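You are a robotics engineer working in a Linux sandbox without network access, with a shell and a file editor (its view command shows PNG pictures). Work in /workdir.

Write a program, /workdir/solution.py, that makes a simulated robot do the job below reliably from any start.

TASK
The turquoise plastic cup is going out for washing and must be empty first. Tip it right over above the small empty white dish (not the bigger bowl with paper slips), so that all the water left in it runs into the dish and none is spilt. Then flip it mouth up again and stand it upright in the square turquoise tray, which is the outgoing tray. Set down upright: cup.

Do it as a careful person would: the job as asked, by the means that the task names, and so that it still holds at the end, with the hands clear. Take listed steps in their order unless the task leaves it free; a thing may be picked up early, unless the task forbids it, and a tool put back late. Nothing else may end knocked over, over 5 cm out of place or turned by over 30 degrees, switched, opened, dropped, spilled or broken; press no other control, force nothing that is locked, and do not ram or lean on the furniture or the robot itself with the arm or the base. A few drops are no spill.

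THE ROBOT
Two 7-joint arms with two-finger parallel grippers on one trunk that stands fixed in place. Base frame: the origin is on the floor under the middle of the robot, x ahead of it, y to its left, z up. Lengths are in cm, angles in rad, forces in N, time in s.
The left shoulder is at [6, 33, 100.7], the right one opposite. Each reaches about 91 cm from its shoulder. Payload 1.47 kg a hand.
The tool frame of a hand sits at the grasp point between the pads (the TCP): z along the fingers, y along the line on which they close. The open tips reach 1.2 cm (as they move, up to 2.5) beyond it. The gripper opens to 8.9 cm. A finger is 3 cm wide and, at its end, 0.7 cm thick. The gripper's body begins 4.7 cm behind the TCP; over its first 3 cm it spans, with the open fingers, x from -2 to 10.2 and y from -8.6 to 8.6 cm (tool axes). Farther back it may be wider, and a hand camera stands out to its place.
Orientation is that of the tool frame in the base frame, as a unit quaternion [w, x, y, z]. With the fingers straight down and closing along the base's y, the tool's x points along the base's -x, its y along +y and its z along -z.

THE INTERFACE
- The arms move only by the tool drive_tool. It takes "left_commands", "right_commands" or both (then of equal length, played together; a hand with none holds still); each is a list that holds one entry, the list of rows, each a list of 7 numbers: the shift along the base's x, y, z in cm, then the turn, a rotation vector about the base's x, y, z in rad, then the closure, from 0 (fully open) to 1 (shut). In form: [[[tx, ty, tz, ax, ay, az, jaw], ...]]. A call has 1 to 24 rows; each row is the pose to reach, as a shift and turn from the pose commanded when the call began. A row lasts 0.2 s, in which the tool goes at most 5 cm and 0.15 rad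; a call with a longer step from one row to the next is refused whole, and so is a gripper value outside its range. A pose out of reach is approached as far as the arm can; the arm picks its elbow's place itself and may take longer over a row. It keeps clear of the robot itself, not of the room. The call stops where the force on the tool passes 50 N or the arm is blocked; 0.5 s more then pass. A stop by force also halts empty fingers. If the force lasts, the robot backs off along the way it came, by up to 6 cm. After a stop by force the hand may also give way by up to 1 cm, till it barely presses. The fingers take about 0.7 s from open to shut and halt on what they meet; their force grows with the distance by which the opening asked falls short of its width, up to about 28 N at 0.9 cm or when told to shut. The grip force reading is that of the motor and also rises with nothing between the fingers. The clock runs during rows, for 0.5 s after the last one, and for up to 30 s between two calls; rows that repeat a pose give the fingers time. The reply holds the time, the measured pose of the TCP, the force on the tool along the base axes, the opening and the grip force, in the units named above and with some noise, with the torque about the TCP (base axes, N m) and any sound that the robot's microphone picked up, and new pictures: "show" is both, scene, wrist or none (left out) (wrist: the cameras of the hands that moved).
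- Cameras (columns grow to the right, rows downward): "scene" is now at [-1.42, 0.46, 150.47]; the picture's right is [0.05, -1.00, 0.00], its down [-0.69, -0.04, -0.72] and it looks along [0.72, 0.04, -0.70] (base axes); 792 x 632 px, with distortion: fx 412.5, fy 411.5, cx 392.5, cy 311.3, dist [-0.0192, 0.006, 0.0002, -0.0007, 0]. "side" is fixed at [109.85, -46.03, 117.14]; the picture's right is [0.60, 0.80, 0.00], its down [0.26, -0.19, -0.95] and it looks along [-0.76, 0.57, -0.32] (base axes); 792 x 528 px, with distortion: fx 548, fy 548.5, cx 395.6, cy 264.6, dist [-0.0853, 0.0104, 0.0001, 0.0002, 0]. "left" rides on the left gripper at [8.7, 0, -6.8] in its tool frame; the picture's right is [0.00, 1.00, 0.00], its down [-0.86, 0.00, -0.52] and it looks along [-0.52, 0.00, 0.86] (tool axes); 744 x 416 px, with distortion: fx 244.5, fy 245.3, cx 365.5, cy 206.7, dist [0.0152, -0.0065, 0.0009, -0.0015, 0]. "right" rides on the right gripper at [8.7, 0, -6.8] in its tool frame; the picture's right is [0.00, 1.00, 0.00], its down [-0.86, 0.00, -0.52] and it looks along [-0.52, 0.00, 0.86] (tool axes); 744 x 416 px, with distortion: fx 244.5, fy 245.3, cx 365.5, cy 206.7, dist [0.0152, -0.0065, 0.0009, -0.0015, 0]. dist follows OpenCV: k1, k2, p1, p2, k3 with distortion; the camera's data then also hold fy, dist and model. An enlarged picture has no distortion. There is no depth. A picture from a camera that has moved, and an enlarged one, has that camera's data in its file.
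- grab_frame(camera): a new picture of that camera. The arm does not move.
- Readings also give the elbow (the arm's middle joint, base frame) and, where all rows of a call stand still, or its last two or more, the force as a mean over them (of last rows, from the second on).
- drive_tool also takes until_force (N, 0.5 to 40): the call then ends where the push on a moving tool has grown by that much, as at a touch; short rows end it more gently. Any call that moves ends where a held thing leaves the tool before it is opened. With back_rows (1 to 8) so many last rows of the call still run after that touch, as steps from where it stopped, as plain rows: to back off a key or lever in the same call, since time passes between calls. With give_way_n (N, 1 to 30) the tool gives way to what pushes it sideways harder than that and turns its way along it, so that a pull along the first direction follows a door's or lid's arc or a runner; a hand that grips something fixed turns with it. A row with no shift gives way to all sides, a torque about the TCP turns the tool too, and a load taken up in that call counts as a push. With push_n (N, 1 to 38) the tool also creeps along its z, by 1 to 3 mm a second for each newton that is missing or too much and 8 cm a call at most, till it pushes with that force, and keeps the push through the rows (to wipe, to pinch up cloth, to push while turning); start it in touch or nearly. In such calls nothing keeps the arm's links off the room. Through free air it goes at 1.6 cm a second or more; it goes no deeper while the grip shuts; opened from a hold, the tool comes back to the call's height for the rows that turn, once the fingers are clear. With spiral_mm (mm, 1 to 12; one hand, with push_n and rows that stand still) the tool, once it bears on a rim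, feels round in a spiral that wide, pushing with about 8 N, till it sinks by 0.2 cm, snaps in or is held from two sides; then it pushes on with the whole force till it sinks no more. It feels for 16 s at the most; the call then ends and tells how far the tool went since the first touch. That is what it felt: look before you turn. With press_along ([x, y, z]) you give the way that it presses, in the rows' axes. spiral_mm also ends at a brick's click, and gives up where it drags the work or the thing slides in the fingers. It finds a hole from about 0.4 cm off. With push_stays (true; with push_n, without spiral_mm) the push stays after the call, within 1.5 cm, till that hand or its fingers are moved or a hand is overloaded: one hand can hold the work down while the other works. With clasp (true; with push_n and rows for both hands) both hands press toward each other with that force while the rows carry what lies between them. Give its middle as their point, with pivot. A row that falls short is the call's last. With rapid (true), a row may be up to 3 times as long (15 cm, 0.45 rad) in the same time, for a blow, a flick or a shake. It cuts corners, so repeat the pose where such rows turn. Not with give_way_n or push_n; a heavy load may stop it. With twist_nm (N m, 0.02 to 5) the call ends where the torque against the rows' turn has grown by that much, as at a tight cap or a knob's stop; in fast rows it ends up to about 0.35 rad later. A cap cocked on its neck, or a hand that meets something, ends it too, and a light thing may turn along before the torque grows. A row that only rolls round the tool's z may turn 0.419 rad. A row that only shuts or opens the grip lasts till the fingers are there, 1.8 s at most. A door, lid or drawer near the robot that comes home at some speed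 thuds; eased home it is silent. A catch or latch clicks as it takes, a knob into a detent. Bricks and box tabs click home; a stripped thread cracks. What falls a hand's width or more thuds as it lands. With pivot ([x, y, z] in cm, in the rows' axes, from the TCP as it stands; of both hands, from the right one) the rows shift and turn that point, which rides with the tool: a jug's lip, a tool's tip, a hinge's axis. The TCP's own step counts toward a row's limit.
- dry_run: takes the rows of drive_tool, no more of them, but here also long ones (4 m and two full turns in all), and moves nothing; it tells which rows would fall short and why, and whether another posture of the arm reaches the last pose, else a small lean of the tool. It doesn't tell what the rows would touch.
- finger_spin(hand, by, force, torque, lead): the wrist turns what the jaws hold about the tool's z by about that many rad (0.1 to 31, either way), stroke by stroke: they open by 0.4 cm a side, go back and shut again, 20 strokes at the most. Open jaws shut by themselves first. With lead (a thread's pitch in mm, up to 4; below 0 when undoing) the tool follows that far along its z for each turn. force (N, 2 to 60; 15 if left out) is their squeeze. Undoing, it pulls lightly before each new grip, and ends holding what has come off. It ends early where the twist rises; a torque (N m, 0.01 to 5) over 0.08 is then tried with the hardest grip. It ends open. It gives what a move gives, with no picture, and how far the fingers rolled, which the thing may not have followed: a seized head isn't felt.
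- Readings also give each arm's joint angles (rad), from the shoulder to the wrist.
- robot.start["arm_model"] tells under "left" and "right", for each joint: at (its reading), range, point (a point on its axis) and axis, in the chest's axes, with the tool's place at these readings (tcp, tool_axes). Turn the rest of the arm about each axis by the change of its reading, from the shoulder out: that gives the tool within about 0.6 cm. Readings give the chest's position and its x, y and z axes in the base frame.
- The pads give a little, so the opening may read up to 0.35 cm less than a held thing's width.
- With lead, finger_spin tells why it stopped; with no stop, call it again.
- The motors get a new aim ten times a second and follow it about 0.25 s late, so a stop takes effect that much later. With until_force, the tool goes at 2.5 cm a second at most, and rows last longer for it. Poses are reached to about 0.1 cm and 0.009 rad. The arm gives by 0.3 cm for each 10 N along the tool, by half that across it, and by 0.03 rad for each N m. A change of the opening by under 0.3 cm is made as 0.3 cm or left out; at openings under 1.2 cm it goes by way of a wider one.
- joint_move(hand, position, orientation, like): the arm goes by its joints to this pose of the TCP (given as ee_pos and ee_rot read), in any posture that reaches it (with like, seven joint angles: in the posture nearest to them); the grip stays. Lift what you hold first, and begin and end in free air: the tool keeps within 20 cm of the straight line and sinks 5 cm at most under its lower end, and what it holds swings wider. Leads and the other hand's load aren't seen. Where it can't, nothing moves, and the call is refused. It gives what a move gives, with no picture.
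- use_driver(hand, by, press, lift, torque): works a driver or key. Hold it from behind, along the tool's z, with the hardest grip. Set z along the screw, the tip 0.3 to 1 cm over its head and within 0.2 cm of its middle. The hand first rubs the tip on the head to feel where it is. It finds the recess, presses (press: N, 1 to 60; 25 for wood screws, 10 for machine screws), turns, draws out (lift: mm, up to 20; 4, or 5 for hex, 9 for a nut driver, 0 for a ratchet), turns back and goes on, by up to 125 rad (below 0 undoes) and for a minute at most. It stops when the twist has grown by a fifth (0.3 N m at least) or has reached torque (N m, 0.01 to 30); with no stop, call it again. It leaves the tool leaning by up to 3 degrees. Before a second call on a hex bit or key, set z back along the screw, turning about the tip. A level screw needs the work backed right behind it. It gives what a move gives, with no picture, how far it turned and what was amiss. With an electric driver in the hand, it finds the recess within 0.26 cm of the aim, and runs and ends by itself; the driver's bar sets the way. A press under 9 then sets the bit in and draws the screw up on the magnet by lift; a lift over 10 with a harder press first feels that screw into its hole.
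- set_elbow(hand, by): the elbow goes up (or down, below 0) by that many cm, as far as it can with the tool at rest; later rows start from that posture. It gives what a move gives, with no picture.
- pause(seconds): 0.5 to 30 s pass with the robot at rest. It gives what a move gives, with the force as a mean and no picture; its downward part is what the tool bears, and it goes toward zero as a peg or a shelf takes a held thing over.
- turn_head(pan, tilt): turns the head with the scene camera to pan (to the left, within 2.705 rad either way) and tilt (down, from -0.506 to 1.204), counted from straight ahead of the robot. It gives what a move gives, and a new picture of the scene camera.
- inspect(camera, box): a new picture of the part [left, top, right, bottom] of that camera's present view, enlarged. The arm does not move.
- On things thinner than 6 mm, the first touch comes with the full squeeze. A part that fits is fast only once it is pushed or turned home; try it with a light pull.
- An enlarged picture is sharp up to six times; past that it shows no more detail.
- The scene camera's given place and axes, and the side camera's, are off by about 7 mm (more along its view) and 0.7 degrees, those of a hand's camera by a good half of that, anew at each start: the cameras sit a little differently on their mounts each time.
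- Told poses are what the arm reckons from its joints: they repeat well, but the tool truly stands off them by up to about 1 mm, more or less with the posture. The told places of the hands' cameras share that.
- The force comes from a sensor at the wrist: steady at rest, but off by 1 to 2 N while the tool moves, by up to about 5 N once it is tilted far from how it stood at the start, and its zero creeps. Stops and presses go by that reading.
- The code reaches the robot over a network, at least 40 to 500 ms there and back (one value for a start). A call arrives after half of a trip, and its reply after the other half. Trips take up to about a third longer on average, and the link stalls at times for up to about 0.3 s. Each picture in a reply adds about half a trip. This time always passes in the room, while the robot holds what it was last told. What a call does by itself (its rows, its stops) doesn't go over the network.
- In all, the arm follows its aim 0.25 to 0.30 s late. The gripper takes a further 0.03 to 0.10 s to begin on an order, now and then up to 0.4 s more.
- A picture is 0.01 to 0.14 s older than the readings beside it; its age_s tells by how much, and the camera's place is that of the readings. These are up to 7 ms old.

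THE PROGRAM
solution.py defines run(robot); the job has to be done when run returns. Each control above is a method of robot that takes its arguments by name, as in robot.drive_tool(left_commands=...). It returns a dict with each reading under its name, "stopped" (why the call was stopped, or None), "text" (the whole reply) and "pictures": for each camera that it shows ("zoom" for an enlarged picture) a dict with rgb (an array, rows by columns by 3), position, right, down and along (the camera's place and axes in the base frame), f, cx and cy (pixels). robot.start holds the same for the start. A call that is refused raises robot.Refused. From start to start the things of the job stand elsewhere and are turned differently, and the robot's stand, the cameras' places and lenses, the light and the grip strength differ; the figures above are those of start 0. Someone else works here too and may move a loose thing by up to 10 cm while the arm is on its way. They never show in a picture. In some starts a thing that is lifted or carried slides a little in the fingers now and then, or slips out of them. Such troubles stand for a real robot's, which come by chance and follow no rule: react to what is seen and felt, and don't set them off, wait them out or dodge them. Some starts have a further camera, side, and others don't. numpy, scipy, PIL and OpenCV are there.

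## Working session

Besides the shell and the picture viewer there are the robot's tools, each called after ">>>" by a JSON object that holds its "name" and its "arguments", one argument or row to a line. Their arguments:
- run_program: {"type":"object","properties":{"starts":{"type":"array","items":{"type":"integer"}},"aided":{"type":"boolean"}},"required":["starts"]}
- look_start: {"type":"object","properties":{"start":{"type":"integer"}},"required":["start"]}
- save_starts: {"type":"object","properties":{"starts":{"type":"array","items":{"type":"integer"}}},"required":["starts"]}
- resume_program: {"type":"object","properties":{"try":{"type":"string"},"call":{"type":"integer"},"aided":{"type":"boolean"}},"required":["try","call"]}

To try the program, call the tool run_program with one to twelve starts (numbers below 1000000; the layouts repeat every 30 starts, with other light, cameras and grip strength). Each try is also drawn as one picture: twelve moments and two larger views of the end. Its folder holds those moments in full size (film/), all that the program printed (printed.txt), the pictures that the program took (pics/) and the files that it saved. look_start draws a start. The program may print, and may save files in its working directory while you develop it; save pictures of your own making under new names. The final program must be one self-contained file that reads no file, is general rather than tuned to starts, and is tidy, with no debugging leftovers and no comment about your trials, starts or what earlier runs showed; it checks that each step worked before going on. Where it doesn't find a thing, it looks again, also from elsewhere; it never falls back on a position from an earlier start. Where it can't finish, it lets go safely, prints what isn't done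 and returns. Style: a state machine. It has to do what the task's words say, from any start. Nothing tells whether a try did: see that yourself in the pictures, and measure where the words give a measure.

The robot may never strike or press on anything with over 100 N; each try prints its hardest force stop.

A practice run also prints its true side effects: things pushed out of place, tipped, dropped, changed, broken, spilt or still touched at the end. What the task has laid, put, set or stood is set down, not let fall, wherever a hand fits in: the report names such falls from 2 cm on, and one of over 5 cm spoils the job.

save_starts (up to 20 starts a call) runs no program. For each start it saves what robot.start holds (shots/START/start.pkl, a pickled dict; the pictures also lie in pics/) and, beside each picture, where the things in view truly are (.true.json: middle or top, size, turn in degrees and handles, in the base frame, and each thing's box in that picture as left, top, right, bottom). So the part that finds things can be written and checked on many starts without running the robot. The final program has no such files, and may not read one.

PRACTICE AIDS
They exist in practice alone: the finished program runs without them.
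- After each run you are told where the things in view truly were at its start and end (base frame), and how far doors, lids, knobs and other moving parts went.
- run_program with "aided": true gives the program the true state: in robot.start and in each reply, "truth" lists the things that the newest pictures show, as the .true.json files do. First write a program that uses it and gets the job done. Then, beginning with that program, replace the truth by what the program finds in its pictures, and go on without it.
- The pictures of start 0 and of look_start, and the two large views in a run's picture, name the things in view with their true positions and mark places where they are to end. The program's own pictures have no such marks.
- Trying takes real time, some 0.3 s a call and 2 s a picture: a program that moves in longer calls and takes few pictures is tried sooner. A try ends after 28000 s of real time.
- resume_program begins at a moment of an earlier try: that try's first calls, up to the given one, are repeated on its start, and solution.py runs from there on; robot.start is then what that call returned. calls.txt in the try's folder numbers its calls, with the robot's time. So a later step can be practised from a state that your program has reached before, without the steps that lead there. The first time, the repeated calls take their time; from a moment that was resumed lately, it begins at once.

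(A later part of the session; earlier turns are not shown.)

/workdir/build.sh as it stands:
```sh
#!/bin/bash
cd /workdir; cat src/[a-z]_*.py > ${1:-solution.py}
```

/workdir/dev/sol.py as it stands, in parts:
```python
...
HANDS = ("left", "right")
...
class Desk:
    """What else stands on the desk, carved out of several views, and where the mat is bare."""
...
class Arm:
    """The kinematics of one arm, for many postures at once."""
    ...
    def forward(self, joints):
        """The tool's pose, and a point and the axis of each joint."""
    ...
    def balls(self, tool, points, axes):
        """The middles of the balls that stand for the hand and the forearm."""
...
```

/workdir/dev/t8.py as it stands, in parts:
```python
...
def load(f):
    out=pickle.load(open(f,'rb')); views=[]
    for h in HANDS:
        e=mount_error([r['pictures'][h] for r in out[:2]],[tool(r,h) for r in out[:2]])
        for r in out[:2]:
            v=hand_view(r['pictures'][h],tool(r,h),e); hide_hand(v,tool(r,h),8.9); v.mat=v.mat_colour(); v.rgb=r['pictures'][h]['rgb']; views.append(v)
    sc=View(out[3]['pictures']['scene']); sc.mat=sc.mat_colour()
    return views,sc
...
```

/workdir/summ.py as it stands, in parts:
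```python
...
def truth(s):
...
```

```bash
cd /workdir && cat src/b_vision.py
```

```text
# --------------------------------------------------------------------------- seeing

class View:
    """A picture with its camera.  Colours are held as logs: green/red, blue/green, green."""

    def __init__(self, picture):
        self.eye = np.array(picture["position"], float)
        self.axes = np.column_stack([picture["right"], picture["down"], picture["along"]])
        self.focal = np.array([picture["f"], picture.get("fy", picture["f"])])
        self.middle = np.array([picture["cx"], picture["cy"]])
        self.distortion = picture.get("dist", np.zeros(5))
        smooth = cv2.GaussianBlur(picture["rgb"].astype(np.float32), (0, 0), 0.8)
        red, green, blue = np.moveaxis(np.log(smooth + 3.0), -1, 0)
        self.colours = np.dstack([green - red, blue - green, green])
        self.clear = np.ones(green.shape, np.uint8)

    def project(self, points):
        """Pixels of points; those far outside the field of view get (-99, -99)."""
        local = (points - self.eye) @ self.axes
        depth = np.maximum(local[..., 2], 1e-3)
        x, y = local[..., 0] / depth, local[..., 1] / depth
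        r2 = x * x + y * y
        k1, k2, p1, p2, k3 = self.distortion
        gain = 1 + r2 * (k1 + r2 * (k2 + r2 * k3))
        bent = np.stack([x * gain + 2 * p1 * x * y + p2 * (r2 + 2 * x * x),
                         y * gain + 2 * p2 * x * y + p1 * (r2 + 2 * y * y)], -1)
        return np.where((r2 < 4.0)[..., None], bent * self.focal + self.middle, -99.0)

    def sample(self, points, layers=None):
        """The colours (or other layers) at points, and whether the picture shows them."""
        shape = points.shape[:-1]
        pixels = self.project(points).reshape(-1, 2).astype(np.float32)
        count = len(pixels)
        pixels = np.pad(pixels, ((0, -count % 1024), (0, 0))).reshape(-1, 1024, 2)
        colours = cv2.remap(self.colours if layers is None else layers, pixels, None, cv2.INTER_LINEAR,
                            borderMode=cv2.BORDER_REPLICATE)
        seen = cv2.remap(self.clear, pixels, None, cv2.INTER_NEAREST)
        return colours.reshape(-1, 3)[:count].reshape(shape + (3,)), seen.ravel()[:count].reshape(shape) > 0

    def hide(self, points, margin=4):
        """Ignore the part of the picture that the hull of these points covers."""
        pixels = self.project(points)
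        hull = cv2.convexHull(pixels[pixels[:, 0] != -99.0].round().astype(np.int32))
        if hull is not None:
            cv2.fillConvexPoly(self.clear, hull, 0)
            cv2.polylines(self.clear, [hull], True, 0, 2 * margin)

    def mat_colour(self):
        """The colour of the pale mat, the commonest one on the desk that is not wood."""
        colours, seen = self.sample(grid(*WORK_AREA, 1.0) + MAT_Z * UP)
        colours = colours[seen]
        pale = colours[(colours[:, 0] < 0.0) & (np.abs(colours[:, 1] + 0.1) < 0.2)]
        if len(pale) < 300:
            return None
        return np.median(pale[pale[:, 2] > np.percentile(pale[:, 2], 85) - 0.35], axis=0)


# Points on an outline, the directions out of it and along it, and which points count.
Outline = namedtuple("Outline", "points out along counts")


def ring(angles, radius, height):
    out = xyz(np.cos(angles), np.sin(angles), 0.0)
    return radius * out + height * UP, out, np.cross(UP, out)


def cup_outline(eye):
    """The cup's silhouette in its own frame, for one or many places of the eye."""
    flare = (CUP_RIM_R - CUP_FOOT_R) / CUP_HEIGHT
    facing = np.arctan2(eye[..., 1:2], eye[..., :1])
    half = np.arccos(np.clip((CUP_FOOT_R + flare * eye[..., 2:]) / np.hypot(eye[..., :1], eye[..., 1:2]), -1, 1))
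    rim = ring(facing + np.pi + (np.pi - half) * np.linspace(-0.95, 0.95, 20), CUP_RIM_R, CUP_HEIGHT)
    foot = ring(facing + half * np.linspace(-0.8, 0.8, 6), CUP_FOOT_R, 0.1)
    heights = np.tile(np.linspace(0.15, 0.85, 5) * CUP_HEIGHT, 2)[:, None]
    wall, out, _ = ring(facing + half * np.repeat([-1, 1], 5), CUP_FOOT_R + flare * heights, heights)
    parts = zip(rim, foot, (wall, out, unit(UP + flare * out)))
    return Outline(*(np.concatenate(part, -2) for part in parts), (np.arange(36) < 20) | (half > 0.5))


def cup_rim(eye):
    return Outline(*ring(np.arange(48) * np.pi / 24, CUP_RIM_R, CUP_HEIGHT), np.ones(48, bool))


def dish_outline(eye):
    return Outline(*ring(np.arange(40) * np.pi / 20, DISH_R, DISH_TOP_Z - MAT_Z), np.ones(40, bool))


def tray_outline(eye):
    """The tray's silhouette: the top of the far walls and the foot of the near ones."""
    _, out, along = ring(np.repeat(np.arange(4), 7) * np.pi / 2, 0.0, 0.0)
    points = TRAY_HALF * out + np.tile(np.linspace(-3.6, 3.6, 7), 4)[:, None] * along
    near = eye @ out.T > TRAY_HALF
    points = points + np.where(near, 0.2, TRAY_TOP_Z - DESK_Z)[..., None] * UP
    return Outline(points, out, along, np.ones(28, bool))


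def finger_outline(eye):
    """The edges of the open finger tips that the hand's camera sees, in the tool frame."""
    edges = [((-1.5, 4.5, -1.8), (-1.5, 4.5, 0.6), (-0.6, -0.8, 0.0), 8),
             ((-1.0, 4.5, 1.2), (1.0, 4.5, 1.2), (0.0, -0.8, 0.6), 8),
             ((1.5, 4.85, 1.2), (1.5, 5.05, 1.2), (0.6, 0.0, 0.8), 3),
             ((1.5, 5.25, 0.2), (1.5, 5.25, 0.9), (0.6, 0.8, 0.0), 4)]
    parts = [(np.linspace(a, b, n), np.tile(out, (n, 1)), np.tile(unit(np.subtract(b, a)), (n, 1)))
             for a, b, out, n in edges]
    one = [np.concatenate(part) for part in zip(*parts)]
    return Outline(*(np.concatenate([part, part * (1, -1, 1)]) for part in one), np.ones(46, bool))


# cue: weights of the colours whose sum drops by 1 or more from the thing to what is round it.
# least, most: bounds of the colour inside it, counted from the mat's.
Kind = namedtuple("Kind", "outline cue foot_z turns inside least most")
CUP = Kind(cup_outline, (7.0, 0.0, 0.0), MAT_Z, (0.0,), (2.2, 6.0), (0.16, -0.1, -1.4), (0.5, 0.24, 0.2))
DISH = Kind(dish_outline, (5.0, 0.0, 2.5), MAT_Z, (0.0,), (3.8, 3.6), (0.04, -0.02, -0.1), (0.26, 0.18, 0.8))
TRAY = Kind(tray_outline, (3.0, 0.0, 0.0), DESK_Z, np.arange(8) * np.pi / 16, (3.0, 2.0),
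            (0.38, -0.05, -0.9), (1.0, 0.28, 0.6))


def contrast(view, outline, pose, cue, gap):
    """How plainly each point of an outline shows as an edge (0 to 1), and if it is in view."""
    shape = outline((view.eye - pose.place) @ pose.axes)
    points = pose.place[..., None, :] + shape.points @ pose.axes.T
    step = gap * shape.out @ pose.axes.T
    (inner, inner_seen), (outer, outer_seen) = view.sample(points - step), view.sample(points + step)
    return np.clip((inner - outer) @ cue, 0.0, 1.0), inner_seen & outer_seen & shape.counts


def edge_planes(view, outline, pose, cue, reach):
    """For each point of an outline, the plane through the eye and the best edge near it."""
    shape = outline((view.eye - pose.place) @ pose.axes)
    points = pose.place + shape.points @ pose.axes.T
    out, along = shape.out @ pose.axes.T, shape.along @ pose.axes.T
    offsets = np.linspace(-1.4, 1.4, 57) * reach
    colours, seen = view.sample(points[:, None] + offsets[:, None] * out[:, None])
    drop = -ndimage.gaussian_filter1d(colours @ cue, 2.5, axis=1, order=1, mode="nearest")
    drop *= ndimage.minimum_filter1d(seen, 9, axis=1) * (np.abs(offsets) <= reach)
    best = drop.argmax(axis=1)
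    good = shape.counts & (drop.max(axis=1) > 0.025) & (np.abs(offsets[best]) < 0.95 * reach)
    edges = points + offsets[best, None] * out
    return shape.points[good], unit(np.cross(edges - view.eye, along))[good]


def fit(views, outline, cue, pose_of, values, spread, reaches):
    """Adjust the values until the outline at pose_of(values) lies on edges of the views.

    Returns them with the number of points that then lie on an edge.
    """
    first = values = np.array(values, float)
    for reach in reaches:
        planes = [(view.eye, *edge_planes(view, outline, pose_of(values), cue, reach)) for view in views]

        def misses(trial):
            pose = pose_of(trial)
            return np.concatenate([((pose.place + points @ pose.axes.T - eye) * normals).sum(-1)
                                   for eye, points, normals in planes])

        values = least_squares(lambda v: np.r_[misses(v), 0.1 * (v - first) / spread], values,
                               loss="cauchy", f_scale=0.25 * reach).x
    return values, int((np.abs(misses(values)) < 0.4 * reaches[-1]).sum())


Found = namedtuple("Found", "place axes score")


def find(views, kind, area=WORK_AREA, least_seen=0.4, foot_z=None):
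    """The best match of a standing thing within an area, or None."""
    foot_z = kind.foot_z if foot_z is None else foot_z
    places = grid(*area, 0.8).reshape(-1, 3) + foot_z * UP
    radius, height = kind.inside
    probes = np.concatenate([ring(np.arange(n) * 2 * np.pi / n, r, height)[0]
                             for n, r in ((8, radius), (4, radius / 2))])
    alike = shown = 0.0
    for view in views:
        colours, seen = view.sample(places[:, None] + probes)
        colours = colours - view.mat
        alike += (seen & np.all((colours > kind.least) & (colours < kind.most), -1)).sum(-1)
        shown += seen.sum(-1)
    places = places[alike >= 0.5 * np.maximum(shown, 3)]
    if not len(places):
        return None

    def score(pose, gap):
        plain, seen = np.concatenate([contrast(v, kind.outline, pose, kind.cue, gap) for v in views], -1)
        enough = least_seen * seen.shape[-1] / len(views)
        return (plain * seen).sum(-1) / np.maximum(seen.sum(-1) + 2, enough + 2)

    def pose_of(values):
        return Pose(xyz(values[0], values[1], foot_z), turn(values[2] * UP))

    scores = np.array([score(Pose(places, turn(angle * UP)), 0.7) for angle in kind.turns])
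    best = None
    for _ in range(3):
        which, where = np.unravel_index(scores.argmax(), scores.shape)
        if scores[which, where] < 0.35:
            break
        values, _ = fit(views, kind.outline, kind.cue, pose_of, (*places[where, :2], kind.turns[which]),
                        (3.0, 3.0, 1.0 if kind is TRAY else 1e-3), (1.2, 0.7, 0.5))
        found = Found(*pose_of(values), score(pose_of(values), 0.45))
        if best is None or found.score > best.score:
            best = found
        scores[:, apart(places, places[where]) < 3.0] = 0.0
    return best if best and best.score > 0.5 else None


def mount_error(pictures, tools):
    """How a hand's camera sits off its told place, seen from the open fingers.

    Returns its shift (tool axes) and roll; both are zero if the fingers are not made out.
    """
    view, tool = View(pictures[0]), tools[0]
    view.colours = np.max([View(picture).colours for picture in pictures], axis=0)
    cue = (0.0, 0.0, -1.5)
    shifts = np.stack(np.meshgrid(*3 * [np.arange(-1.5, 1.51, 0.15)]), -1).reshape(-1, 3)
    plain, seen = contrast(view, finger_outline, Pose(tool.place + shifts @ tool.axes.T, tool.axes), cue, 0.15)
    shift = shifts[((plain * seen).mean(-1) - 0.01 * (shifts ** 2).sum(-1)).argmax()]

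    def pose_of(values):
        axes = turn(values[3] * view.axes[:, 2]) @ tool.axes
        return Pose(view.eye + axes @ ((tool.place - view.eye) @ tool.axes + values[:3]), axes)

    values, hits = fit([view], finger_outline, cue, pose_of, (*shift, 0.0), (2.0, 2.0, 2.0, 0.03), (0.3, 0.2, 0.15))
    return -values if hits >= 28 else np.zeros(4)


def hand_view(picture, tool, error):
    view = View(picture)
    view.eye = view.eye + tool.axes @ error[:3]
    view.axes = turn(error[3] * view.axes[:, 2]) @ view.axes
    return view


def hide_hand(view, tool, width):
    """Mask the fingers, their links and the gripper's body in the hand's own picture."""
    pad = width / 2
    parts = [[(x, y, z) for x in (-1.5, 2.6) for y in (-5.0, 0.0, 5.0) for z in (-4.6, -5.2)]]
    for side in (-1, 1):
        finger = [(pad, 1.7), (pad + 0.9, 1.7), (pad, -2.7), (pad + 1.3, -2.7)]
        link = [(pad - 0.3, -2.0), (pad + 1.6, -1.9), (pad + 3.4, -4.6), (pad - 1.5, -5.0)]
        parts += [[(x, side * y, z) for x in (-1.6, 1.6) for y, z in part] for part in (finger, link)]
    for part in parts:
        view.hide(tool.place + np.array(part) @ tool.axes.T)


def hide_cup(view, cup):
    angles = np.arange(16) * np.pi / 8
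    rings = np.concatenate([ring(angles, CUP_FOOT_R, 0.0)[0], ring(angles, CUP_RIM_R + 0.1, CUP_HEIGHT)[0]])
    view.hide(cup.place + rings @ cup.axes.T)


class Desk:
    """What else stands on the desk, carved out of several views, and where the mat is bare."""

    LEVELS = 14

    def __init__(self, views, known):
        self.corner = np.array([WORK_AREA[0][0] - 10.0, WORK_AREA[1][0] - 14.0, MAT_Z])
        self.cells = self.corner + grid((0, 104), (0, 118), 1.0)
        voxels = self.cells[:, :, None] + (1.0 + np.arange(self.LEVELS))[:, None] * UP
        filled, witnesses = np.ones(voxels.shape[:3], bool), 0
        wood = mat = shown = 0
        for view in views:
            teal, blue, light = np.moveaxis(view.colours - view.mat, -1, 0)
            dark = (((teal > 0.06) | (blue > 0.1)) & (light < -0.25)) | (light < -1.3)
            woody = (teal < -0.05) & (blue < -0.15) & (light > -1.2)
            pale = (np.abs(teal) < 0.12) & (np.abs(blue) < 0.12) & (light > -0.4)
            marks = np.dstack([ndimage.maximum_filter(dark, 5), woody, pale]).astype(np.float32)
            values, seen = view.sample(voxels, marks)
            filled &= ~seen | (values[..., 0] > 0.3)
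            witnesses += seen
            values, seen = view.sample(self.cells, marks)
            wood, mat, shown = wood + seen * values[..., 1], mat + seen * values[..., 2], shown + seen
        self.mat = self.depth_in(mat > 0.6 * np.maximum(shown, 2), 1)
        top = self.depth_in(wood + mat > 0.6 * np.maximum(shown, 2), 3)
        height = np.cumprod(filled & (witnesses >= 2), axis=2).sum(axis=2) * (top > 4.0)
        for place, radius in known:
            height[apart(self.cells, place) < radius] = 0
        tall = ((height >= 9) & (top > 10.0)) | ((height >= 4) & (self.mat > 4.0))
        levels = np.arange(40)
        self.to_tall = self.distances(tall[..., None] & (levels <= self.LEVELS))
        self.to_low = self.distances((height >= 3)[..., None] & (levels <= 4))

    @staticmethod
    def depth_in(mask, patches):
        """For each cell, how far it lies inside the hull of the mask's largest patches."""
        labels, count = ndimage.label(ndimage.binary_opening(mask))
        inside = np.zeros(mask.shape, np.uint8)
        if count:
            sizes = np.bincount(labels.ravel())[1:]
            largest = [k + 1 for k in np.argsort(-sizes)[:patches] if sizes[k] > 0.05 * sizes.max()]
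            cells = cv2.findNonZero(np.isin(labels, largest).astype(np.uint8))
            cv2.fillConvexPoly(inside, cv2.convexHull(cells), 1)
        return ndimage.distance_transform_edt(inside)

    @staticmethod
    def distances(solid):
        return ndimage.distance_transform_edt(~solid) if solid.any() else np.full(solid.shape, 99.0)

    def lookup(self, field, points):
        index = (points - self.corner)[..., :field.ndim].round().astype(int)
        return field[tuple(np.moveaxis(np.clip(index, 0, np.array(field.shape) - 1), -1, 0))]
```

```bash
cd /workdir && cat src/c_plan.py
```

```text
# ------------------------------------------------------------------------- planning

# The hand as balls in the tool frame: x, y, z, radius.
HAND_BALLS = np.array(
    [(0.0, side * y, z, r) for side in (-1, 1)
     for y, z, r in ((4.2, 0.3, 1.6), (4.6, -2.5, 1.7), (6.8, -5.8, 1.6), (2.6, -7.2, 2.9), (1.7, -11.5, 3.5))]
    + [(-4.2, 0, -9.2, 2.0), (-4.2, 0, -10.8, 2.0), (9.0, 0, -8.2, 2.2), (5.5, 0, -11.3, 1.0),
       (0, 0, -15.5, 4.0), (0, 0, -20.5, 4.0), (0, 0, -26.0, 4.2)])
LINK_RADII = np.array([4.5, 4.5, 4.6, 4.6, 4.8, 5.5, 7.0])
BALL_RADII = np.r_[HAND_BALLS[:, 3], LINK_RADII]

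GRIP_HEIGHT, GRIP_SHORT = 5.6, 0.4     # the TCP above the cup's foot, and short of its axis
PITCHES = np.radians([15.0, 21.0, 28.0, 36.0])
STAND_OFF = 9.0                        # the open hand comes and goes this far along its z
HOVER_Z = 105.0                        # of the TCP, where the arm may swing freely
CARRY_Z = DISH_TOP_Z + 2.3             # of the cup's foot
POUR_GAP = 1.5                         # between the dish's rim and the lowest part above it
WRIST_REACH = 64.9                     # from the shoulder, with the arm straight
ELBOW_OUT = 46.0                       # the links stay this near the robot's middle plane
HANDOVER_COST = 5.0


class Arm:
    """The kinematics of one arm, for many postures at once."""

    def __init__(self, start, hand):
        model = start["arm_model"][hand]
        chest = Pose(np.array(start["chest position"]), np.array(start["chest axes"]).T)
        self.hand = hand
        self.zero = np.array(model["at"])
        self.low, self.high = np.array(model["range"]).T
        self.points = chest.place + apply(chest.axes, model["point"])
        self.axes = unit(apply(chest.axes, model["axis"]))
        self.tool = within(chest, Pose(model["tcp"], Rotation.from_matrix(np.transpose(model["tool_axes"])).as_matrix()))
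        self.cross = np.cross(np.eye(3), self.axes[:, None])
        self.shoulder = self.points[0]
        self.mirror = -np.sign(self.shoulder[1])

    def forward(self, joints):
        """The tool's pose, and a point and the axis of each joint."""
        change = (joints - self.zero)[..., None, None]
        turns = np.eye(3) + np.sin(change) * self.cross + (1 - np.cos(change)) * (self.cross @ self.cross)
        frame = Pose(np.zeros((len(joints), 3)), np.tile(np.eye(3), (len(joints), 1, 1)))
        points, axes = np.empty((2, len(joints), 7, 3))
        for k in range(7):
            points[:, k], axes[:, k] = frame.place + frame.axes @ self.points[k], frame.axes @ self.axes[k]
            turned = frame.axes @ turns[:, k]
            frame = Pose(points[:, k] - turned @ self.points[k], turned)
        return within(frame, self.tool), points, axes

    def solve(self, joints, goal, rounds):
        """Go toward the goal by the least joint motion, as the robot's own drive does."""
        for _ in range(rounds):
            tool, points, axes = self.forward(joints)
            error = np.c_[goal.place - tool.place, 20.0 * turn_between(tool.axes, goal.axes)]
            rates = np.concatenate([np.cross(axes, tool.place[:, None] - points), 20.0 * axes], -1)
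            gram = np.swapaxes(rates, 1, 2) @ rates + 0.5 * np.eye(6)
            step = (rates @ np.linalg.solve(gram, error[..., None]))[..., 0]
            joints = joints + step / np.maximum(1.0, np.abs(step).max(-1, keepdims=True) / 0.4)
        return joints

    def balls(self, tool, points, axes):
        """The middles of the balls that stand for the hand and the forearm."""
        wrist, elbow = points[:, 5], points[:, 3]
        back = -self.mirror * axes[:, 4]
        links = [wrist + 4.0 * axes[:, 5], wrist - 4.0 * axes[:, 5], wrist + 6.0 * back, wrist + 12.0 * back,
                 wrist + 18.0 * back, (wrist + 18.0 * back + elbow) / 2, elbow]
        hand = tool.place[:, None] + HAND_BALLS[:, :3] @ np.swapaxes(tool.axes, 1, 2)
        return np.concatenate([hand, np.stack(links, 1)], 1)

    def seeds(self, place):
        """First guesses of a posture with the hand level, the wrist over, beside or under it."""
        bearing = self.mirror * self.bearing(place)
        return np.array([(bearing + swing, 0.8, -1.2 * swing, 1.8, roll, bend, spin)
                         for swing in (-0.3, 0.25)
                         for roll, bend, spin in ((-2.4, 0.7, 2.6), (2.4, 0.7, -2.6), (-1.5, 0.8, 2.0),
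                                                  (1.5, 0.8, -2.0), (0.0, -0.7, 0.0))])

    def bearing(self, place):
        return np.arctan2(place[..., 1] - self.shoulder[1], place[..., 0] - self.shoulder[0])


def upright(place, heading):
    return Pose(place + 0.0 * xyz(heading, 0, 0), turn(xyz(0, 0, heading)))


def side_hold(pitch):
    """The tool's pose in the cup's frame: from behind, camera up, dipping by the pitch."""
    level = np.array([[0.0, 0.0, 1.0], [0.0, -1.0, 0.0], [1.0, 0.0, 0.0]])
    return Pose(xyz(-GRIP_SHORT, 0.0 * pitch, GRIP_HEIGHT), turn(xyz(0, pitch, 0)) @ level)


def stood_off(tool):
    return Pose(tool.place - STAND_OFF * tool.axes[..., 2], tool.axes)


def carrying(place, heading, hold):
    return within(at_height(upright(place, heading), CARRY_Z), hold)


def pouring(dish, heading, side, pull, hold, tilt):
    """The tool's pose with the cup tipped to one side by tilt, its lip low over the dish.

    The hand keeps its heading.  The lip stays a little before the dish's middle, since
    the stream leaves it with some speed, and by pull toward the robot.
    """
    tipped = turn(xyz(side * tilt, 0, 0))
    pointing = (tipped @ hold.axes)[..., 2]
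    yaw = turn(xyz(0, 0, heading - np.arctan2(pointing[..., 1], pointing[..., 0])))
    axes = yaw @ tipped
    before = np.interp(tilt, np.radians([70, 120, 180]), [1.4, 1.0, 3.0])
    lip = dish + apply(yaw, xyz(-pull, side * before, 0))
    foot = lip - apply(axes, xyz(0, -side * CUP_RIM_R, CUP_HEIGHT))
    tool = within(Pose(foot * (1, 1, 0), axes), hold)
    lowest_ball = (tool.place[..., 2:] + tool.axes[..., 2, :] @ HAND_BALLS[:, :3].T - HAND_BALLS[:, 3]).min(-1)
    lowest_cup = min(-CUP_FOOT_R * np.sin(tilt), CUP_HEIGHT * np.cos(tilt) - CUP_RIM_R * np.sin(tilt))
    rise = DISH_TOP_Z + POUR_GAP - np.minimum(lowest_ball, lowest_cup)
    return Pose(tool.place + xyz(0, 0, rise), tool.axes)


class Ways(dict):
    """Candidate motions side by side: every entry is an array with one row for each."""

    def take(self, rows):
        return Ways({name: column[rows] for name, column in self.items()})

    def branch(self, **choices):
        ways = self
        for name, values in choices.items():
            count = len(ways["cost"])
            ways = ways.take(np.repeat(np.arange(count), len(values)))
            ways[name] = np.asarray(values)[np.tile(np.arange(len(values)), count)]
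        return ways

    def best(self, count, *kinds):
        """The cheapest ways, and of those that agree in all kinds only one."""
        order = np.argsort(self["cost"])
        if kinds and len(order):
            order = order[np.sort(np.unique(np.column_stack(kinds)[order].round(2), axis=0, return_index=True)[1])]
        return self.take(order[:count])

    def rows(self):
        return [self.take(k) for k in np.argsort(self["cost"])]

    @property
    def hold(self):
        return Pose(self["hold_place"], self["hold_axes"])


def short_of(value, wanted):
    return np.maximum(wanted - value, 0.0) ** 2


class Planner:
    """Plays candidate motions of one arm through and rates them."""

    def __init__(self, arm, desk, dish, tray, other_balls):
        self.arm, self.desk, self.dish, self.tray, self.other_balls = arm, desk, dish, tray, other_balls

    def strain(self, joints, goal=None, hold=None):
        """What a posture costs for nearness to things and to the arm's limits; inf if it won't do."""
        arm, desk = self.arm, self.desk
        tool, points, axes = arm.forward(joints)
        balls = arm.balls(tool, points, axes)

        def from_post(place, radius, top):
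            return np.hypot(np.maximum(apart(balls, place) - radius, 0), np.maximum(balls[..., 2] - top, 0))

        others = np.linalg.norm(balls[:, 4::2, None] - self.other_balls[4::2], axis=-1) - BALL_RADII[4::2]
        room = np.min([balls[..., 2] - MAT_Z, from_post(self.dish, DISH_R + 0.4, DISH_TOP_Z),
                       from_post(self.tray, 1.35 * TRAY_HALF, TRAY_TOP_Z),
                       desk.lookup(desk.to_tall, balls) - 1.5], axis=0) - BALL_RADII
        room = np.minimum(room.min(-1), (others.min(-1) - BALL_RADII[4::2]).min(-1) - 3.0)
        room = np.minimum(room, (from_post(arm.shoulder, 8.0, arm.shoulder[2] + 8.0) - BALL_RADII)[:, :-4].min(-1))
        room = np.minimum(room, ELBOW_OUT - np.abs(balls[..., 1]).max(-1))
        if hold is not None:
            middle = within(within(tool, inverse(hold)), Pose(0.5 * CUP_HEIGHT * UP, np.eye(3))).place
            room = np.minimum(room, desk.lookup(desk.to_tall, middle) - CUP_RIM_R - 2.5)
        clutter = (desk.lookup(desk.to_low, balls) - BALL_RADII).min(-1)
        slack = np.minimum(joints - arm.low, arm.high - joints).min(-1)
        spare = WRIST_REACH - np.linalg.norm(points[:, 5] - arm.shoulder, axis=-1)
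        cost = (short_of(room, 2.5) + 0.1 * short_of(clutter, 2.0) + 20.0 * short_of(slack, 0.3)
                + 0.5 * short_of(spare, 2.5))
        works = (room > 0.4) & (slack > 0.04) & (spare > 0.15)
        if goal is not None:
            works &= np.linalg.norm(goal.place - tool.place, axis=-1) < 0.3
            works &= np.linalg.norm(turn_between(tool.axes, goal.axes), axis=-1) < 0.02
        return np.where(works, cost, np.inf)

    def play(self, ways, goal_of, steps, laden=True):
        """Follow goal_of(ways, share) from share 0 to 1, and keep the ways that get through."""
        ways = Ways(ways, worst=0.0 * ways["cost"])
        for step in range(1, steps + 1):
            if not len(ways["cost"]):
                break
            goal = goal_of(ways, step / steps)
            joints = self.arm.solve(ways["joints"], goal, 4)
            jump = np.abs(joints - ways["joints"]).max(-1)
            cost = self.strain(joints, goal, ways.hold if laden else None) + 10.0 * short_of(-jump, -0.45)
            ways.update(joints=joints, worst=np.maximum(ways["worst"], cost), cost=ways["cost"] + 0.1 * jump)
            ways = ways.take(np.isfinite(cost) & (jump < 0.9))
        ways["cost"] = ways["cost"] + ways["worst"]
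        return ways

    def go(self, ways, end_of, steps, laden=True):
        """Play straight moves from where the ways are to the poses end_of(ways)."""
        if not len(ways["cost"]):
            return ways
        here, end = self.arm.forward(ways["joints"])[0], end_of(ways)
        ways = Ways(ways, a=here.place, b=here.axes, c=end.place, d=end.axes)
        return self.play(ways, lambda w, share: between(Pose(w["a"], w["b"]), Pose(w["c"], w["d"]), share),
                         steps, laden)

    def headings(self, place, step):
        return self.arm.bearing(place) + np.radians(np.arange(-60, 61, step))

    @staticmethod
    def from_here(joints, hold):
        return Ways(cost=np.zeros(1), joints=joints[None], hold_place=hold.place[None], hold_axes=hold.axes[None])

    def pick(self, cup, resting):
        """Ways to come down behind the standing cup, take it and lift it."""
        ways = Ways(cost=np.zeros(1)).branch(pitch=PITCHES, heading=self.headings(cup, 12), joints=self.arm.seeds(cup))
        ways["hold_place"], ways["hold_axes"] = side_hold(ways["pitch"])

        def grasp(w):
            return within(upright(cup, w["heading"]), w.hold)

        joints = self.arm.solve(ways["joints"], grasp(ways), 30)
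        ways["joints"] = ways["at_cup"] = joints = (joints + np.pi) % (2 * np.pi) - np.pi
        ways["cost"] = self.strain(joints, grasp(ways)) + 4.0 * (ways["pitch"] - PITCHES[0])
        ways = ways.take(np.isfinite(ways["cost"]) & (joints[:, 1] > 0.0))
        ways = self.go(ways, lambda w: stood_off(grasp(w)), 3, laden=False)
        ways = self.go(ways, lambda w: at_height(stood_off(grasp(w)), HOVER_Z), 5, laden=False)
        if not len(ways["cost"]):
            return ways
        ways["hover"] = ways["joints"]
        swing = [self.strain(resting + share * (ways["hover"] - resting)) for share in (0.3, 0.5, 0.7, 0.85)]
        ways["cost"] = ways["cost"] + np.minimum(np.max(swing, axis=0), 5.0)
        ways["joints"] = ways["at_cup"]
        ways = self.go(ways, lambda w: carrying(cup, w["heading"], w.hold), 2)
        return ways.best(60, ways["pitch"], ways["heading"], np.round(ways["joints"][:, 4] / 2.0))

    def pour(self, ways, step=15):
        """Continue ways that hold the cup: over to the dish, and right over."""
        def tipped(w, share):
            return pouring(self.dish, w["pour_heading"], w["side"], w["pull"], w.hold, share * np.pi)

        far = apart(self.dish, self.arm.shoulder) > 78.0
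        ways = ways.branch(pour_heading=self.headings(self.dish, step), side=(-1.0, 1.0),
                           pull=(0.0, 1.0, 2.0) if far else (0.0,))
        ways["cost"] = ways["cost"] + 0.6 * ways["pull"] ** 2
        ways = ways.take(np.abs(ways["joints"][:, 6] + self.arm.mirror * ways["side"] * np.pi) < 4.5)
        ways = self.go(ways, lambda w: tipped(w, 0.0), 8)
        ways["at_dish"] = ways["joints"]
        ways = self.play(ways, tipped, 12)
        ways["joints"] = ways["at_dish"]
        return ways.best(80)

    def put(self, ways, place, step=15):
        """Continue ways that hold the cup: stand it at the place, let go and draw back."""
        def standing(w):
            return within(upright(place, w["put_heading"]), w.hold)

        ways = ways.branch(put_heading=self.headings(place, step))
        ways = self.go(ways, lambda w: carrying(place, w["put_heading"], w.hold), 10)
        ways = self.go(ways, standing, 2)
        ways = self.go(ways, lambda w: stood_off(standing(w)), 3, laden=False)
        return self.go(ways, lambda w: at_height(stood_off(standing(w)), HOVER_Z), 5, laden=False)

    def finish(self, ways):
        """The ways carried on to the tray, and the same ways ending in a handover instead."""
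        return self.put(ways, self.tray).rows() + Ways(ways, cost=ways["cost"] + HANDOVER_COST).best(3).rows()
```

```bash
cd /workdir && cat dev/t8.py dev/t9.py dev/t11.py dev/xp.py summ.py; python3 summ.py; cat solution.py; nproc
```

```text
import pickle,sys,os,glob,time; sys.path.insert(0,'dev'); sys.path.insert(0,'.')
from sol import *
from kin import quat_to_mat
from summ import truth
np.set_printoptions(precision=2,suppress=True,linewidth=200)
def tool(r,h): return Pose(np.array(r[h+'_ee_pos']),quat_to_mat(r[h+'_ee_rot']))
def load(f):
    out=pickle.load(open(f,'rb')); views=[]
    for h in HANDS:
        e=mount_error([r['pictures'][h] for r in out[:2]],[tool(r,h) for r in out[:2]])
        for r in out[:2]:
            v=hand_view(r['pictures'][h],tool(r,h),e); hide_hand(v,tool(r,h),8.9); v.mat=v.mat_colour(); v.rgb=r['pictures'][h]['rgb']; views.append(v)
    sc=View(out[3]['pictures']['scene']); sc.mat=sc.mat_colour()
    return views,sc
if __name__=='__main__':
  for f in sorted(glob.glob('runs/005_start*/log.pkl')):
    s=int(f.split('start')[1].split('/')[0]); t=truth(s); views,sc=load(f)
    o=[]; t0=time.time()
    for vs in (views,[sc]):
      for k,n in ((CUP,'cup'),(DISH,'dish'),(TRAY,'tray')):
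        r=find(vs,k); o.append(None if r is None else np.r_[r.place[:2]-t[n][:2],r.score])
    print(s,*o,'%.1f'%(time.time()-t0),views[0].mat-views[1].mat)
  cv2.imwrite('pics/a.png',np.vstack([np.where(v.clear[...,None],v.rgb,v.rgb//2+60) for v in views[1::2]])[...,::-1])
import sys; sys.path.insert(0,'dev')
from t8 import *
ims=[]; D={}
for f in sorted(glob.glob('runs/005_start*/log.pkl')):
    s=int(f.split('start')[1].split('/')[0]); t=truth(s); views,sc=load(f)
    t0=time.time()
    d=Desk(views,[(np.array(t['cup']),6.5),(np.array(t['dish']),7),(np.array(t['tray']),7.5)]); D[s]=d
    c,seen=views[1].sample(d.cells,views[1].rgb.astype(np.float32)); im=(c*seen[...,None]*.7).astype(np.uint8)
    im[d.height>=3]=(255,255,0); im[d.height>=9]=(255,0,0); im[(d.mat>0)&(d.mat<1.5)]=(0,255,0)
    im=cv2.resize(im[::-1,::-1],None,fx=3,fy=3,interpolation=cv2.INTER_NEAREST); cv2.putText(im,str(s),(5,300),0,.7,(255,255,255)); ims.append(im)
    w=d.cells[(d.height>=9)&(d.cells[...,1]>20)&(d.cells[...,1]<55)&(d.cells[...,0]<90)]; print(s,len(w) and (w.min(0),w.max(0)))
cv2.imwrite('pics/a.png',np.vstack([np.hstack(ims[i:i+4]) for i in (0,4,8)])[...,::-1])
pickle.dump(D,open('dev/desks.pkl','wb'))
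import sys; sys.path.insert(0,'dev')
from t8 import *
import kin
st=pickle.load(open('shots/0/start.pkl','rb'))
arms={h:Arm(st,h) for h in HANDS}; a=arms['right']
R=turn([0,0,np.radians(32)])@turn([0,-np.radians(24),0])@np.diag([-1.,1,-1])
for q0 in ([0,-.8,0,1.8,-.3,2,-2.6],[-.3,-.8,0,1.8,-.3,2,-2.6],[.3,-.8,0,1.8,-.3,2,-2.6]):
  q=a.solve(np.array([q0]),Pose(np.array([[30,-35,116.]]),R[None]),50); t,P,A=a.forward(q); print(q,t.place,P[0,3],P[0,5],np.abs(a.balls(t,P,A)[0,:,1]).max())
print(arms['left'].forward(q)[0])
import sys,pickle; sys.path.insert(0,'/workdir/dev')
from kin import *
from scipy.spatial.transform import Slerp
np.set_printoptions(precision=2,suppress=True,linewidth=200)
class H:
    def __init__(s,robot,hand):
        s.r=robot; s.h=hand; s.last=robot.start; s.jaw=0.; s.log=[]
    def pose(s): return np.array(s.last[s.h+'_ee_pos']),quat_to_mat(s.last[s.h+'_ee_rot'])
    def q(s): return np.array(s.last[s.h+'_joint angles'])
    def note(s,tag=''):
        l=s.last;h=s.h
        print(tag,'t',l['time_s'],'p',l[h+'_ee_pos'],'q',s.q(),'F',l[h+'_contact_force'],'T',l[h+'_torque'],'w',l[h+'_gripper_width'],l[h+'_finger_force'],l['stopped'])
        s.log.append({k:v for k,v in l.items() if k not in('pictures',)})
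    def rows(s,poses):
        p0,R0=s.pose()
        return [[*map(float,p-p0),*map(float,Rot.from_matrix(R@R0.T).as_rotvec()),s.jaw] for p,R in poses]
    def drive(s,poses,tag='',**k):
        for i in range(0,len(poses),20):
            s.last=s.r.drive_tool(**{s.h+'_commands':[s.rows(poses[i:i+20])]},**k); s.note(tag)
        return s.last
    def line(s,p,R=None,step=3.,ang=.12,start=None):
        p0,R0=start or s.pose(); R=R0 if R is None else R; p=np.array(p,float)
        v=Rot.from_matrix(R@R0.T).as_rotvec()
        n=max(1,int(np.ceil(max(np.linalg.norm(p-p0)/step,np.linalg.norm(v)/ang))))
        return [(p0+(p-p0)*k/n,rot(v*k/n)@R0) for k in range(1,n+1)]
    def go(s,p,R=None,step=3.,tag='',**k): return s.drive(s.line(p,R,step),tag,**k)
    def jm(s,p,R,like):
        s.last=s.r.joint_move(hand=s.h,position=list(map(float,p)),orientation=mat_to_quat(R),like=list(map(float,like))); s.note('jm')
def tr(r,name):
    for t in r['truth']:
        if t['name']==name and 'centre' in t: return t
import json,pickle,glob,sys,numpy as np,os
def truth(s):
    th={}
    for f in glob.glob(f'shots/{s}/pics/*.true.json'):
        for t in json.load(open(f))['things']:
            k=t['name']
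            if k=='scrap tray':
                if 'top' in t: th['tray']=t['top'][:2]+[t['yaw']]
            elif k=='brush water cup': th['cup']=t['centre'][:2]
            elif k=='white sorting dish': th['dish']=t['centre'][:2]
            elif k=='purple tasselled tag': th['tag']=t['centre'][:2]
    return th
if __name__=='__main__':
  for s in sorted(int(x) for x in os.listdir('shots')):
    th=truth(s)
    st=pickle.load(open(f'shots/{s}/start.pkl','rb'))
    print(s,'side' in st['pictures'],th.get('cup'),th.get('dish'),th.get('tray'),th.get('tag'),'d=%.1f'%np.hypot(*(np.array(th['cup'])-th['dish'])), st['left_ee_pos'],st['right_ee_pos'],round(st['chest position'][2]))
0 True [70.9, 6.9] [52.4, 18.0] [55.1, -15.8, -144.0] [61.0, 40.5] d=21.6 [35.22, 17.21, 111.23] [35.76, -16.06, 114.76] 101
1 True [50.0, 17.8] [63.9, 3.0] [77.0, -13.9, -110.0] None d=20.3 [33.06, 20.92, 116.87] [38.15, -8.8, 112.48] 101
2 True [80.6, 18.0] [64.9, 14.3] [57.1, -16.2, -7.0] None d=16.1 [33.62, 20.05, 116.37] [37.89, -9.94, 108.39] 101
3 True [51.2, -0.4] [75.5, 4.3] [52.2, -20.5, -149.0] None d=24.8 [36.58, 13.91, 111.45] [36.42, -14.5, 111.51] 101
4 True [60.1, 19.8] [77.8, 24.2] [56.7, -14.5, 143.0] None d=18.2 [30.76, 24.23, 115.14] [38.37, -7.67, 112.78] 101
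5 True [55.0, 2.5] [74.4, 3.1] [58.3, -29.1, 65.0] None d=19.4 [35.89, 15.64, 111.98] [40.83, -21.84, 107.82] 101
6 True [63.1, 11.1] [84.8, 30.1] [64.6, -12.4, -92.0] None d=28.8 [37.19, 27.54, 112.03] [38.33, -8.14, 112.67] 101
7 True [68.9, 9.2] [63.9, 24.2] [82.5, -10.4, -167.0] None d=15.8 [35.23, 17.11, 111.05] [36.98, -12.9, 107.84] 101
8 True [67.5, 7.4] [85.4, 24.1] [65.5, -26.6, -13.0] None d=24.5 [34.37, 18.78, 113.63] [36.07, -15.21, 113.8] 101
9 True [60.5, 25.6] [76.1, 29.5] [68.3, -12.9, -74.0] None d=16.1 [31.94, 22.76, 115.71] [38.57, -6.93, 108.53] 101
10 True [65.3, 6.7] [79.1, 15.5] [66.5, -31.4, 114.0] None d=16.4 [36.29, 14.76, 109.33] [34.77, -17.98, 114.15] 101
11 True [73.4, 7.0] [76.9, 26.9] [61.5, -10.5, -78.0] None d=20.2 [34.79, 17.96, 112.52] [37.38, -11.61, 117.02] 101
12 True [74.9, 0.6] [60.2, 0.5] [55.8, -22.4, -90.0] None d=14.7 [36.87, 13.16, 112.05] [40.64, -22.16, 108.36] 101
13 True [60.7, 7.7] [90.7, 6.0] [63.8, -25.6, -4.0] None d=30.0 [37.51, 11.24, 113.44] [35.11, -17.3, 114.72] 101
14 True [55.3, 19.4] [86.3, 8.6] [60.4, -18.0, 93.0] None d=32.8 [33.84, 19.71, 112.27] [37.82, -10.21, 116.6] 101
15 True [34.2, 0.0] [36.7, 19.6] [74.0, -18.6, -94.0] [41.0, 35.5] d=19.8 [36.87, 13.26, 109.85] [36.1, -15.12, 111.9] 101
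16 True [58.1, -4.9] [57.2, 9.7] [86.5, -18.8, 11.0] [66.0, 35.5] d=14.6 [42.35, 18.54, 106.68] [40.98, -21.5, 108.19] 101
17 True [68.1, -2.6] [60.4, 22.5] [54.1, -22.5, 23.0] None d=26.3 [35.53, 16.46, 116.49] [36.52, -14.11, 113.24] 101
18 True [56.5, 22.4] [89.6, 20.5] [61.4, -10.4, -5.0] None d=33.2 [35.57, 29.67, 115.8] [38.07, -9.23, 113.06] 101
19 True [68.5, 15.9] [82.0, 17.3] [59.8, -18.3, -147.0] None d=13.6 [35.85, 15.79, 111.82] [44.41, -12.9, 106.28] 101
20 True [56.3, 18.7] [85.8, 19.0] [60.1, -14.9, -155.0] None d=29.5 [34.25, 18.95, 115.29] [37.87, -10.09, 116.91] 101
21 True [55.1, 14.5] [88.9, 17.1] [63.9, -28.4, -3.0] [66.0, 35.5] d=33.9 [42.56, 18.05, 106.91] [37.41, -11.62, 111.91] 101
22 True [54.9, 14.7] [72.5, 22.0] [55.1, -19.1, 132.0] [61.0, 40.5] d=19.1 [39.01, 24.83, 112.55] [37.39, -11.61, 113.85] 101
23 True [76.8, 9.0] [84.5, 23.9] [69.8, -21.1, -51.0] None d=16.8 [34.32, 18.85, 114.09] [37.88, -9.83, 108.19] 101
24 True [59.6, 0.1] [82.0, 13.7] [55.8, -19.7, 37.0] [61.0, 35.5] d=26.2 [34.89, 17.83, 113.55] [34.44, -18.64, 114.81] 101
25 True [62.5, 11.5] [74.6, 2.1] [71.7, -13.9, 114.0] [61.0, 40.5] d=15.3 [40.53, 22.34, 108.91] [37.28, -12.03, 113.07] 101
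26 True [65.7, 0.9] [71.3, 24.3] [56.4, -27.6, 99.0] None d=24.1 [35.07, 17.44, 115.77] [35.83, -15.81, 109.13] 101
27 True [57.7, 4.8] [81.4, 14.5] [60.0, -28.4, -78.0] None d=25.6 [34.76, 18.06, 113.61] [35.37, -16.81, 111.95] 101
28 True [61.3, 17.7] [80.9, 3.7] [76.5, -19.4, -129.0] None d=24.1 [33.33, 62.32, 109.4] [38.03, -9.27, 114.17] 101
29 True [61.7, 7.5] [83.2, -0.4] [52.1, -29.0, 171.0] [61.0, 35.5] d=22.9 [37.43, 11.51, 112.26] [35.48, -16.5, 114.23] 101
30 True [70.9, 6.9] [52.4, 18.0] [55.1, -15.8, -144.0] None d=21.6 [36.45, 14.37, 111.07] [35.9, -15.57, 108.73] 101
31 True [50.0, 17.8] [63.9, 3.0] [77.0, -13.9, -110.0] None d=20.3 [36.0, 15.46, 111.94] [38.27, -8.08, 114.73] 101
45 True [34.2, 0.0] [36.7, 19.6] [74.0, -18.6, -94.0] [41.0, 35.5] d=19.8 [35.05, 17.47, 111.95] [36.4, -14.31, 113.11] 101
48 True [56.5, 22.4] [89.6, 20.5] [61.4, -10.4, -5.0] [66.0, 45.5] d=33.2 [40.22, 22.93, 109.05] [31.9, -3.67, 115.83] 101
import sys; sys.path.insert(0,'/workdir/dev')
from xp import *
DOWN=np.diag([-1.,1,-1])
def both(robot,last,pl,pr,**k):
    rows={}
    n=int(max(np.linalg.norm(np.array(p)-last[h+'_ee_pos']) for h,p in(('left',pl),('right',pr)))/4.5)+1
    for h,p in(('left',pl),('right',pr)):
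        d=np.array(p)-last[h+'_ee_pos']
        rows[h+'_commands']=[[[*map(float,d*i/n),0,0,0,0] for i in range(1,n+1)]]
    return robot.drive_tool(**rows,**k)
def run(robot):
    out=[robot.start]
    out.append(both(robot,out[-1],[60,22,108],[60,-14,108],show='wrist'))
    out.append(both(robot,out[-1],[32,36,116],[32,-33,116]))
    out.append(robot.turn_head(pan=0.05,tilt=0.8))
    print(out[1]['right_elbow'],out[2]['right_elbow'],out[2]['left_elbow'],out[2]['right_joint angles'],out[1]['stopped'],out[2]['stopped'])
    pickle.dump(out,open('log.pkl','wb'))
2
```

View /workdir/start0/pics/000_scene.png

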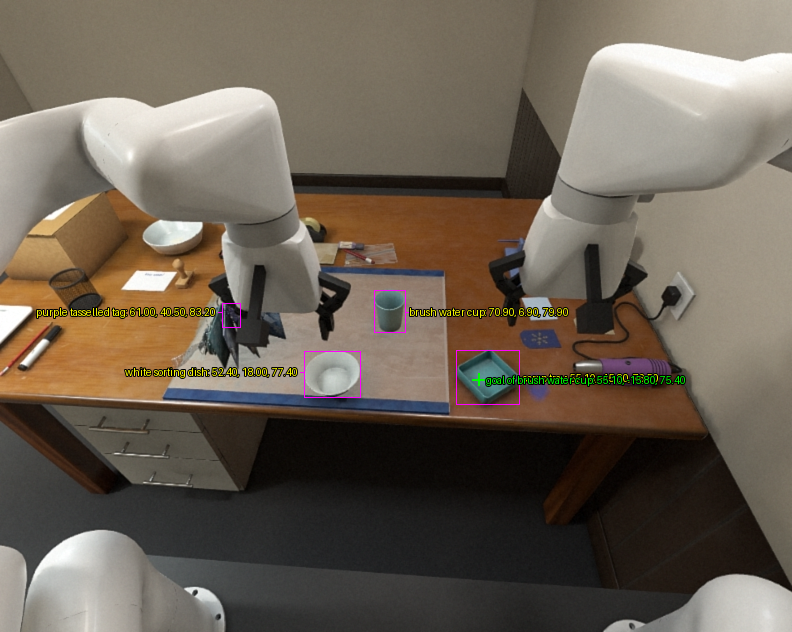

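```bash
cd /workdir && ./build.sh dev/sol.py && cat > dev/t12.py <<'E'
import sys; sys.path.insert(0,'dev')
from t8 import *
D={}
for f in sorted(glob.glob('runs/005_start*/log.pkl')):
    s=int(f.split('start')[1].split('/')[0]); t=truth(s); views,sc=load(f)
    t0=time.time()
    D[s]=Desk(views,[(np.array(t['cup']),6.5),(np.array(t['dish']),7),(np.array(t['tray']),7.5)])
print(time.time()-t0)
pickle.dump(D,open('dev/desks.pkl','wb'))
st=pickle.load(open('shots/0/start.pkl','rb'))
for h in HANDS:
    a=Arm(st,h); q=np.array([[.65,.9,0,1.52,-2.4,.7,2.67]]); t,P,A=a.forward(q)
    print(h,a.mirror,a.low,a.high); print(P[0]); print(A[0]); print(t); print(a.balls(t,P,A)[0,-7:])
E
python3 dev/t12.py
```

```text
0.3344390392303467
left -1.0 [-3.05 -2.02 -3.05 -0.05 -3.05 -1.66 -3.05] [3.05 2.06 3.05 3.16 3.05 3.11 3.05]
[[  6.02  32.99 100.72]
 [  6.02  32.99 100.72]
 [ 24.29  19.1  118.94]
 [ 26.88  17.13 114.82]
 [ 49.52  -0.09  94.23]
 [ 49.52  -0.09  94.23]
 [ 56.37  -4.92  85.2 ]]
[[ 0.    0.   -1.  ]
 [ 0.61  0.8   0.  ]
 [-0.62  0.47 -0.62]
 [ 0.61  0.8  -0.  ]
 [-0.53  0.4   0.75]
 [-0.04 -0.89  0.45]
 [-0.95  0.18  0.26]]
Pose(place=array([[70.59, -7.55, 81.3 ]]), axes=array([[[ 0.26, -0.18,  0.95],
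        [-0.04, -0.98, -0.18],
        [ 0.97,  0.01, -0.26]]]))
[[ 49.35  -3.67  96.02]
 [ 49.69   3.48  92.45]
 [ 46.37   2.31  98.74]
 [ 43.21   4.71 103.24]
 [ 40.06   7.1  107.75]
 [ 33.47  12.12 111.29]
 [ 26.88  17.13 114.82]]
right 1.0 [-3.05 -2.02 -3.05 -0.05 -3.05 -1.66 -3.05] [3.05 2.06 3.05 3.16 3.05 3.11 3.05]
[[  6.   -33.01 100.72]
 [  6.   -33.01 100.72]
 [ 24.28 -19.12 118.93]
 [ 26.88 -17.15 114.82]
 [ 49.53   0.05  94.22]
 [ 49.53   0.05  94.22]
 [ 56.38   4.88  85.19]]
[[ 0.    0.    1.  ]
 [-0.61  0.8   0.  ]
 [ 0.62  0.47  0.62]
 [-0.61  0.8  -0.  ]
 [ 0.53  0.4  -0.75]
 [ 0.04 -0.89 -0.45]
 [ 0.95  0.18 -0.26]]
Pose(place=array([[70.6 ,  7.5 , 81.29]]), axes=array([[[ 0.26,  0.18,  0.95],
        [ 0.04, -0.98,  0.18],
        [ 0.97, -0.01, -0.26]]]))
[[ 49.7   -3.52  92.44]
 [ 49.36   3.63  96.01]
 [ 46.37  -2.35  98.73]
 [ 43.21  -4.74 103.23]
 [ 40.06  -7.14 107.74]
 [ 33.47 -12.15 111.28]
 [ 26.88 -17.15 114.82]]
```

```bash
cd /workdir && cat > dev/t11.py <<'E'
import sys; sys.path.insert(0,'dev')
from t8 import *
st=pickle.load(open('shots/0/start.pkl','rb'))
arms={h:Arm(st,h) for h in HANDS}; a=arms['right']
out=pickle.load(open('runs/005_start2/log.pkl','rb'))
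print(out[1]['right_joint angles'],out[1]['left_joint angles'],out[1]['right_elbow'],out[1]['left_elbow'])
for q in ([0,-.9,0,2.0,0.25,1.3,2.6],[0,-.9,0,2.0,-0.25,1.3,2.6],[0,-1.,0,2.1,-0.25,1.3,2.6],[0,-1.,0,2.1,-0.25,1.1,2.7],[-.1,-1.,0,2.1,-0.25,1.1,2.7]):
  t,P,A=a.forward(np.array([q],float)); cam=t.axes[0]@[-.52,0,.86]
  print(q,t.place,'z',t.axes[0,:,2],'y',t.axes[0,:,1],'cam',t.place[0]+t.axes[0]@[8.7,0,-6.8],cam,'elbow',P[0,3],'wrist',P[0,5])
E
python3 dev/t11.py
```

```text
[0.66, 0.384, -0.438, 1.253, 0.161, 1.539, -2.897] [0.695, 0.316, -0.623, 1.377, 0.183, 1.508, -3.06] [19.48, -25.3, 126.11] [18.13, 26.9, 127.2]
[0, -0.9, 0, 2.0, 0.25, 1.3, 2.6] [[ 35.29 -27.64 133.02]] z [ 0.66  0.24 -0.71] y [-0.48  0.86 -0.16] cam [ 25.77 -33.11 131.88] [ 0.87  0.43 -0.25] elbow [-13.69 -33.01 123.05] wrist [ 13.33 -33.02 145.49]
[0, -0.9, 0, 2.0, -0.25, 1.3, 2.6] [[ 35.29 -38.41 133.02]] z [ 0.66 -0.24 -0.71] y [-0.29  0.8  -0.53] cam [ 24.76 -41.62 133.86] [ 0.93  0.08 -0.37] elbow [-13.69 -33.01 123.05] wrist [ 13.33 -33.02 145.49]
[0, -1.0, 0, 2.1, -0.25, 1.3, 2.6] [[ 33.16 -38.4  130.94]] z [ 0.66 -0.24 -0.71] y [-0.29  0.8  -0.53] cam [ 22.63 -41.62 131.78] [ 0.93  0.08 -0.37] elbow [-15.82 -33.01 120.97] wrist [ 11.2  -33.02 143.41]
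[0, -1.0, 0, 2.1, -0.25, 1.1, 2.7] [[ 35.36 -37.61 135.54]] z [ 0.8  -0.22 -0.56] y [-0.15  0.83 -0.54] cam [ 24.85 -40.6  133.93] [ 0.99  0.08 -0.16] elbow [-15.82 -33.01 120.97] wrist [ 11.2  -33.02 143.41]
[-0.1, -1.0, 0, 2.1, -0.25, 1.1, 2.7] [[ 34.75 -40.52 135.54]] z [ 0.77 -0.3  -0.56] y [-0.07  0.84 -0.54] cam [ 24.   -42.44 133.93] [ 0.99 -0.02 -0.16] elbow [-15.71 -30.83 120.97] wrist [ 11.17 -33.54 143.41]
```

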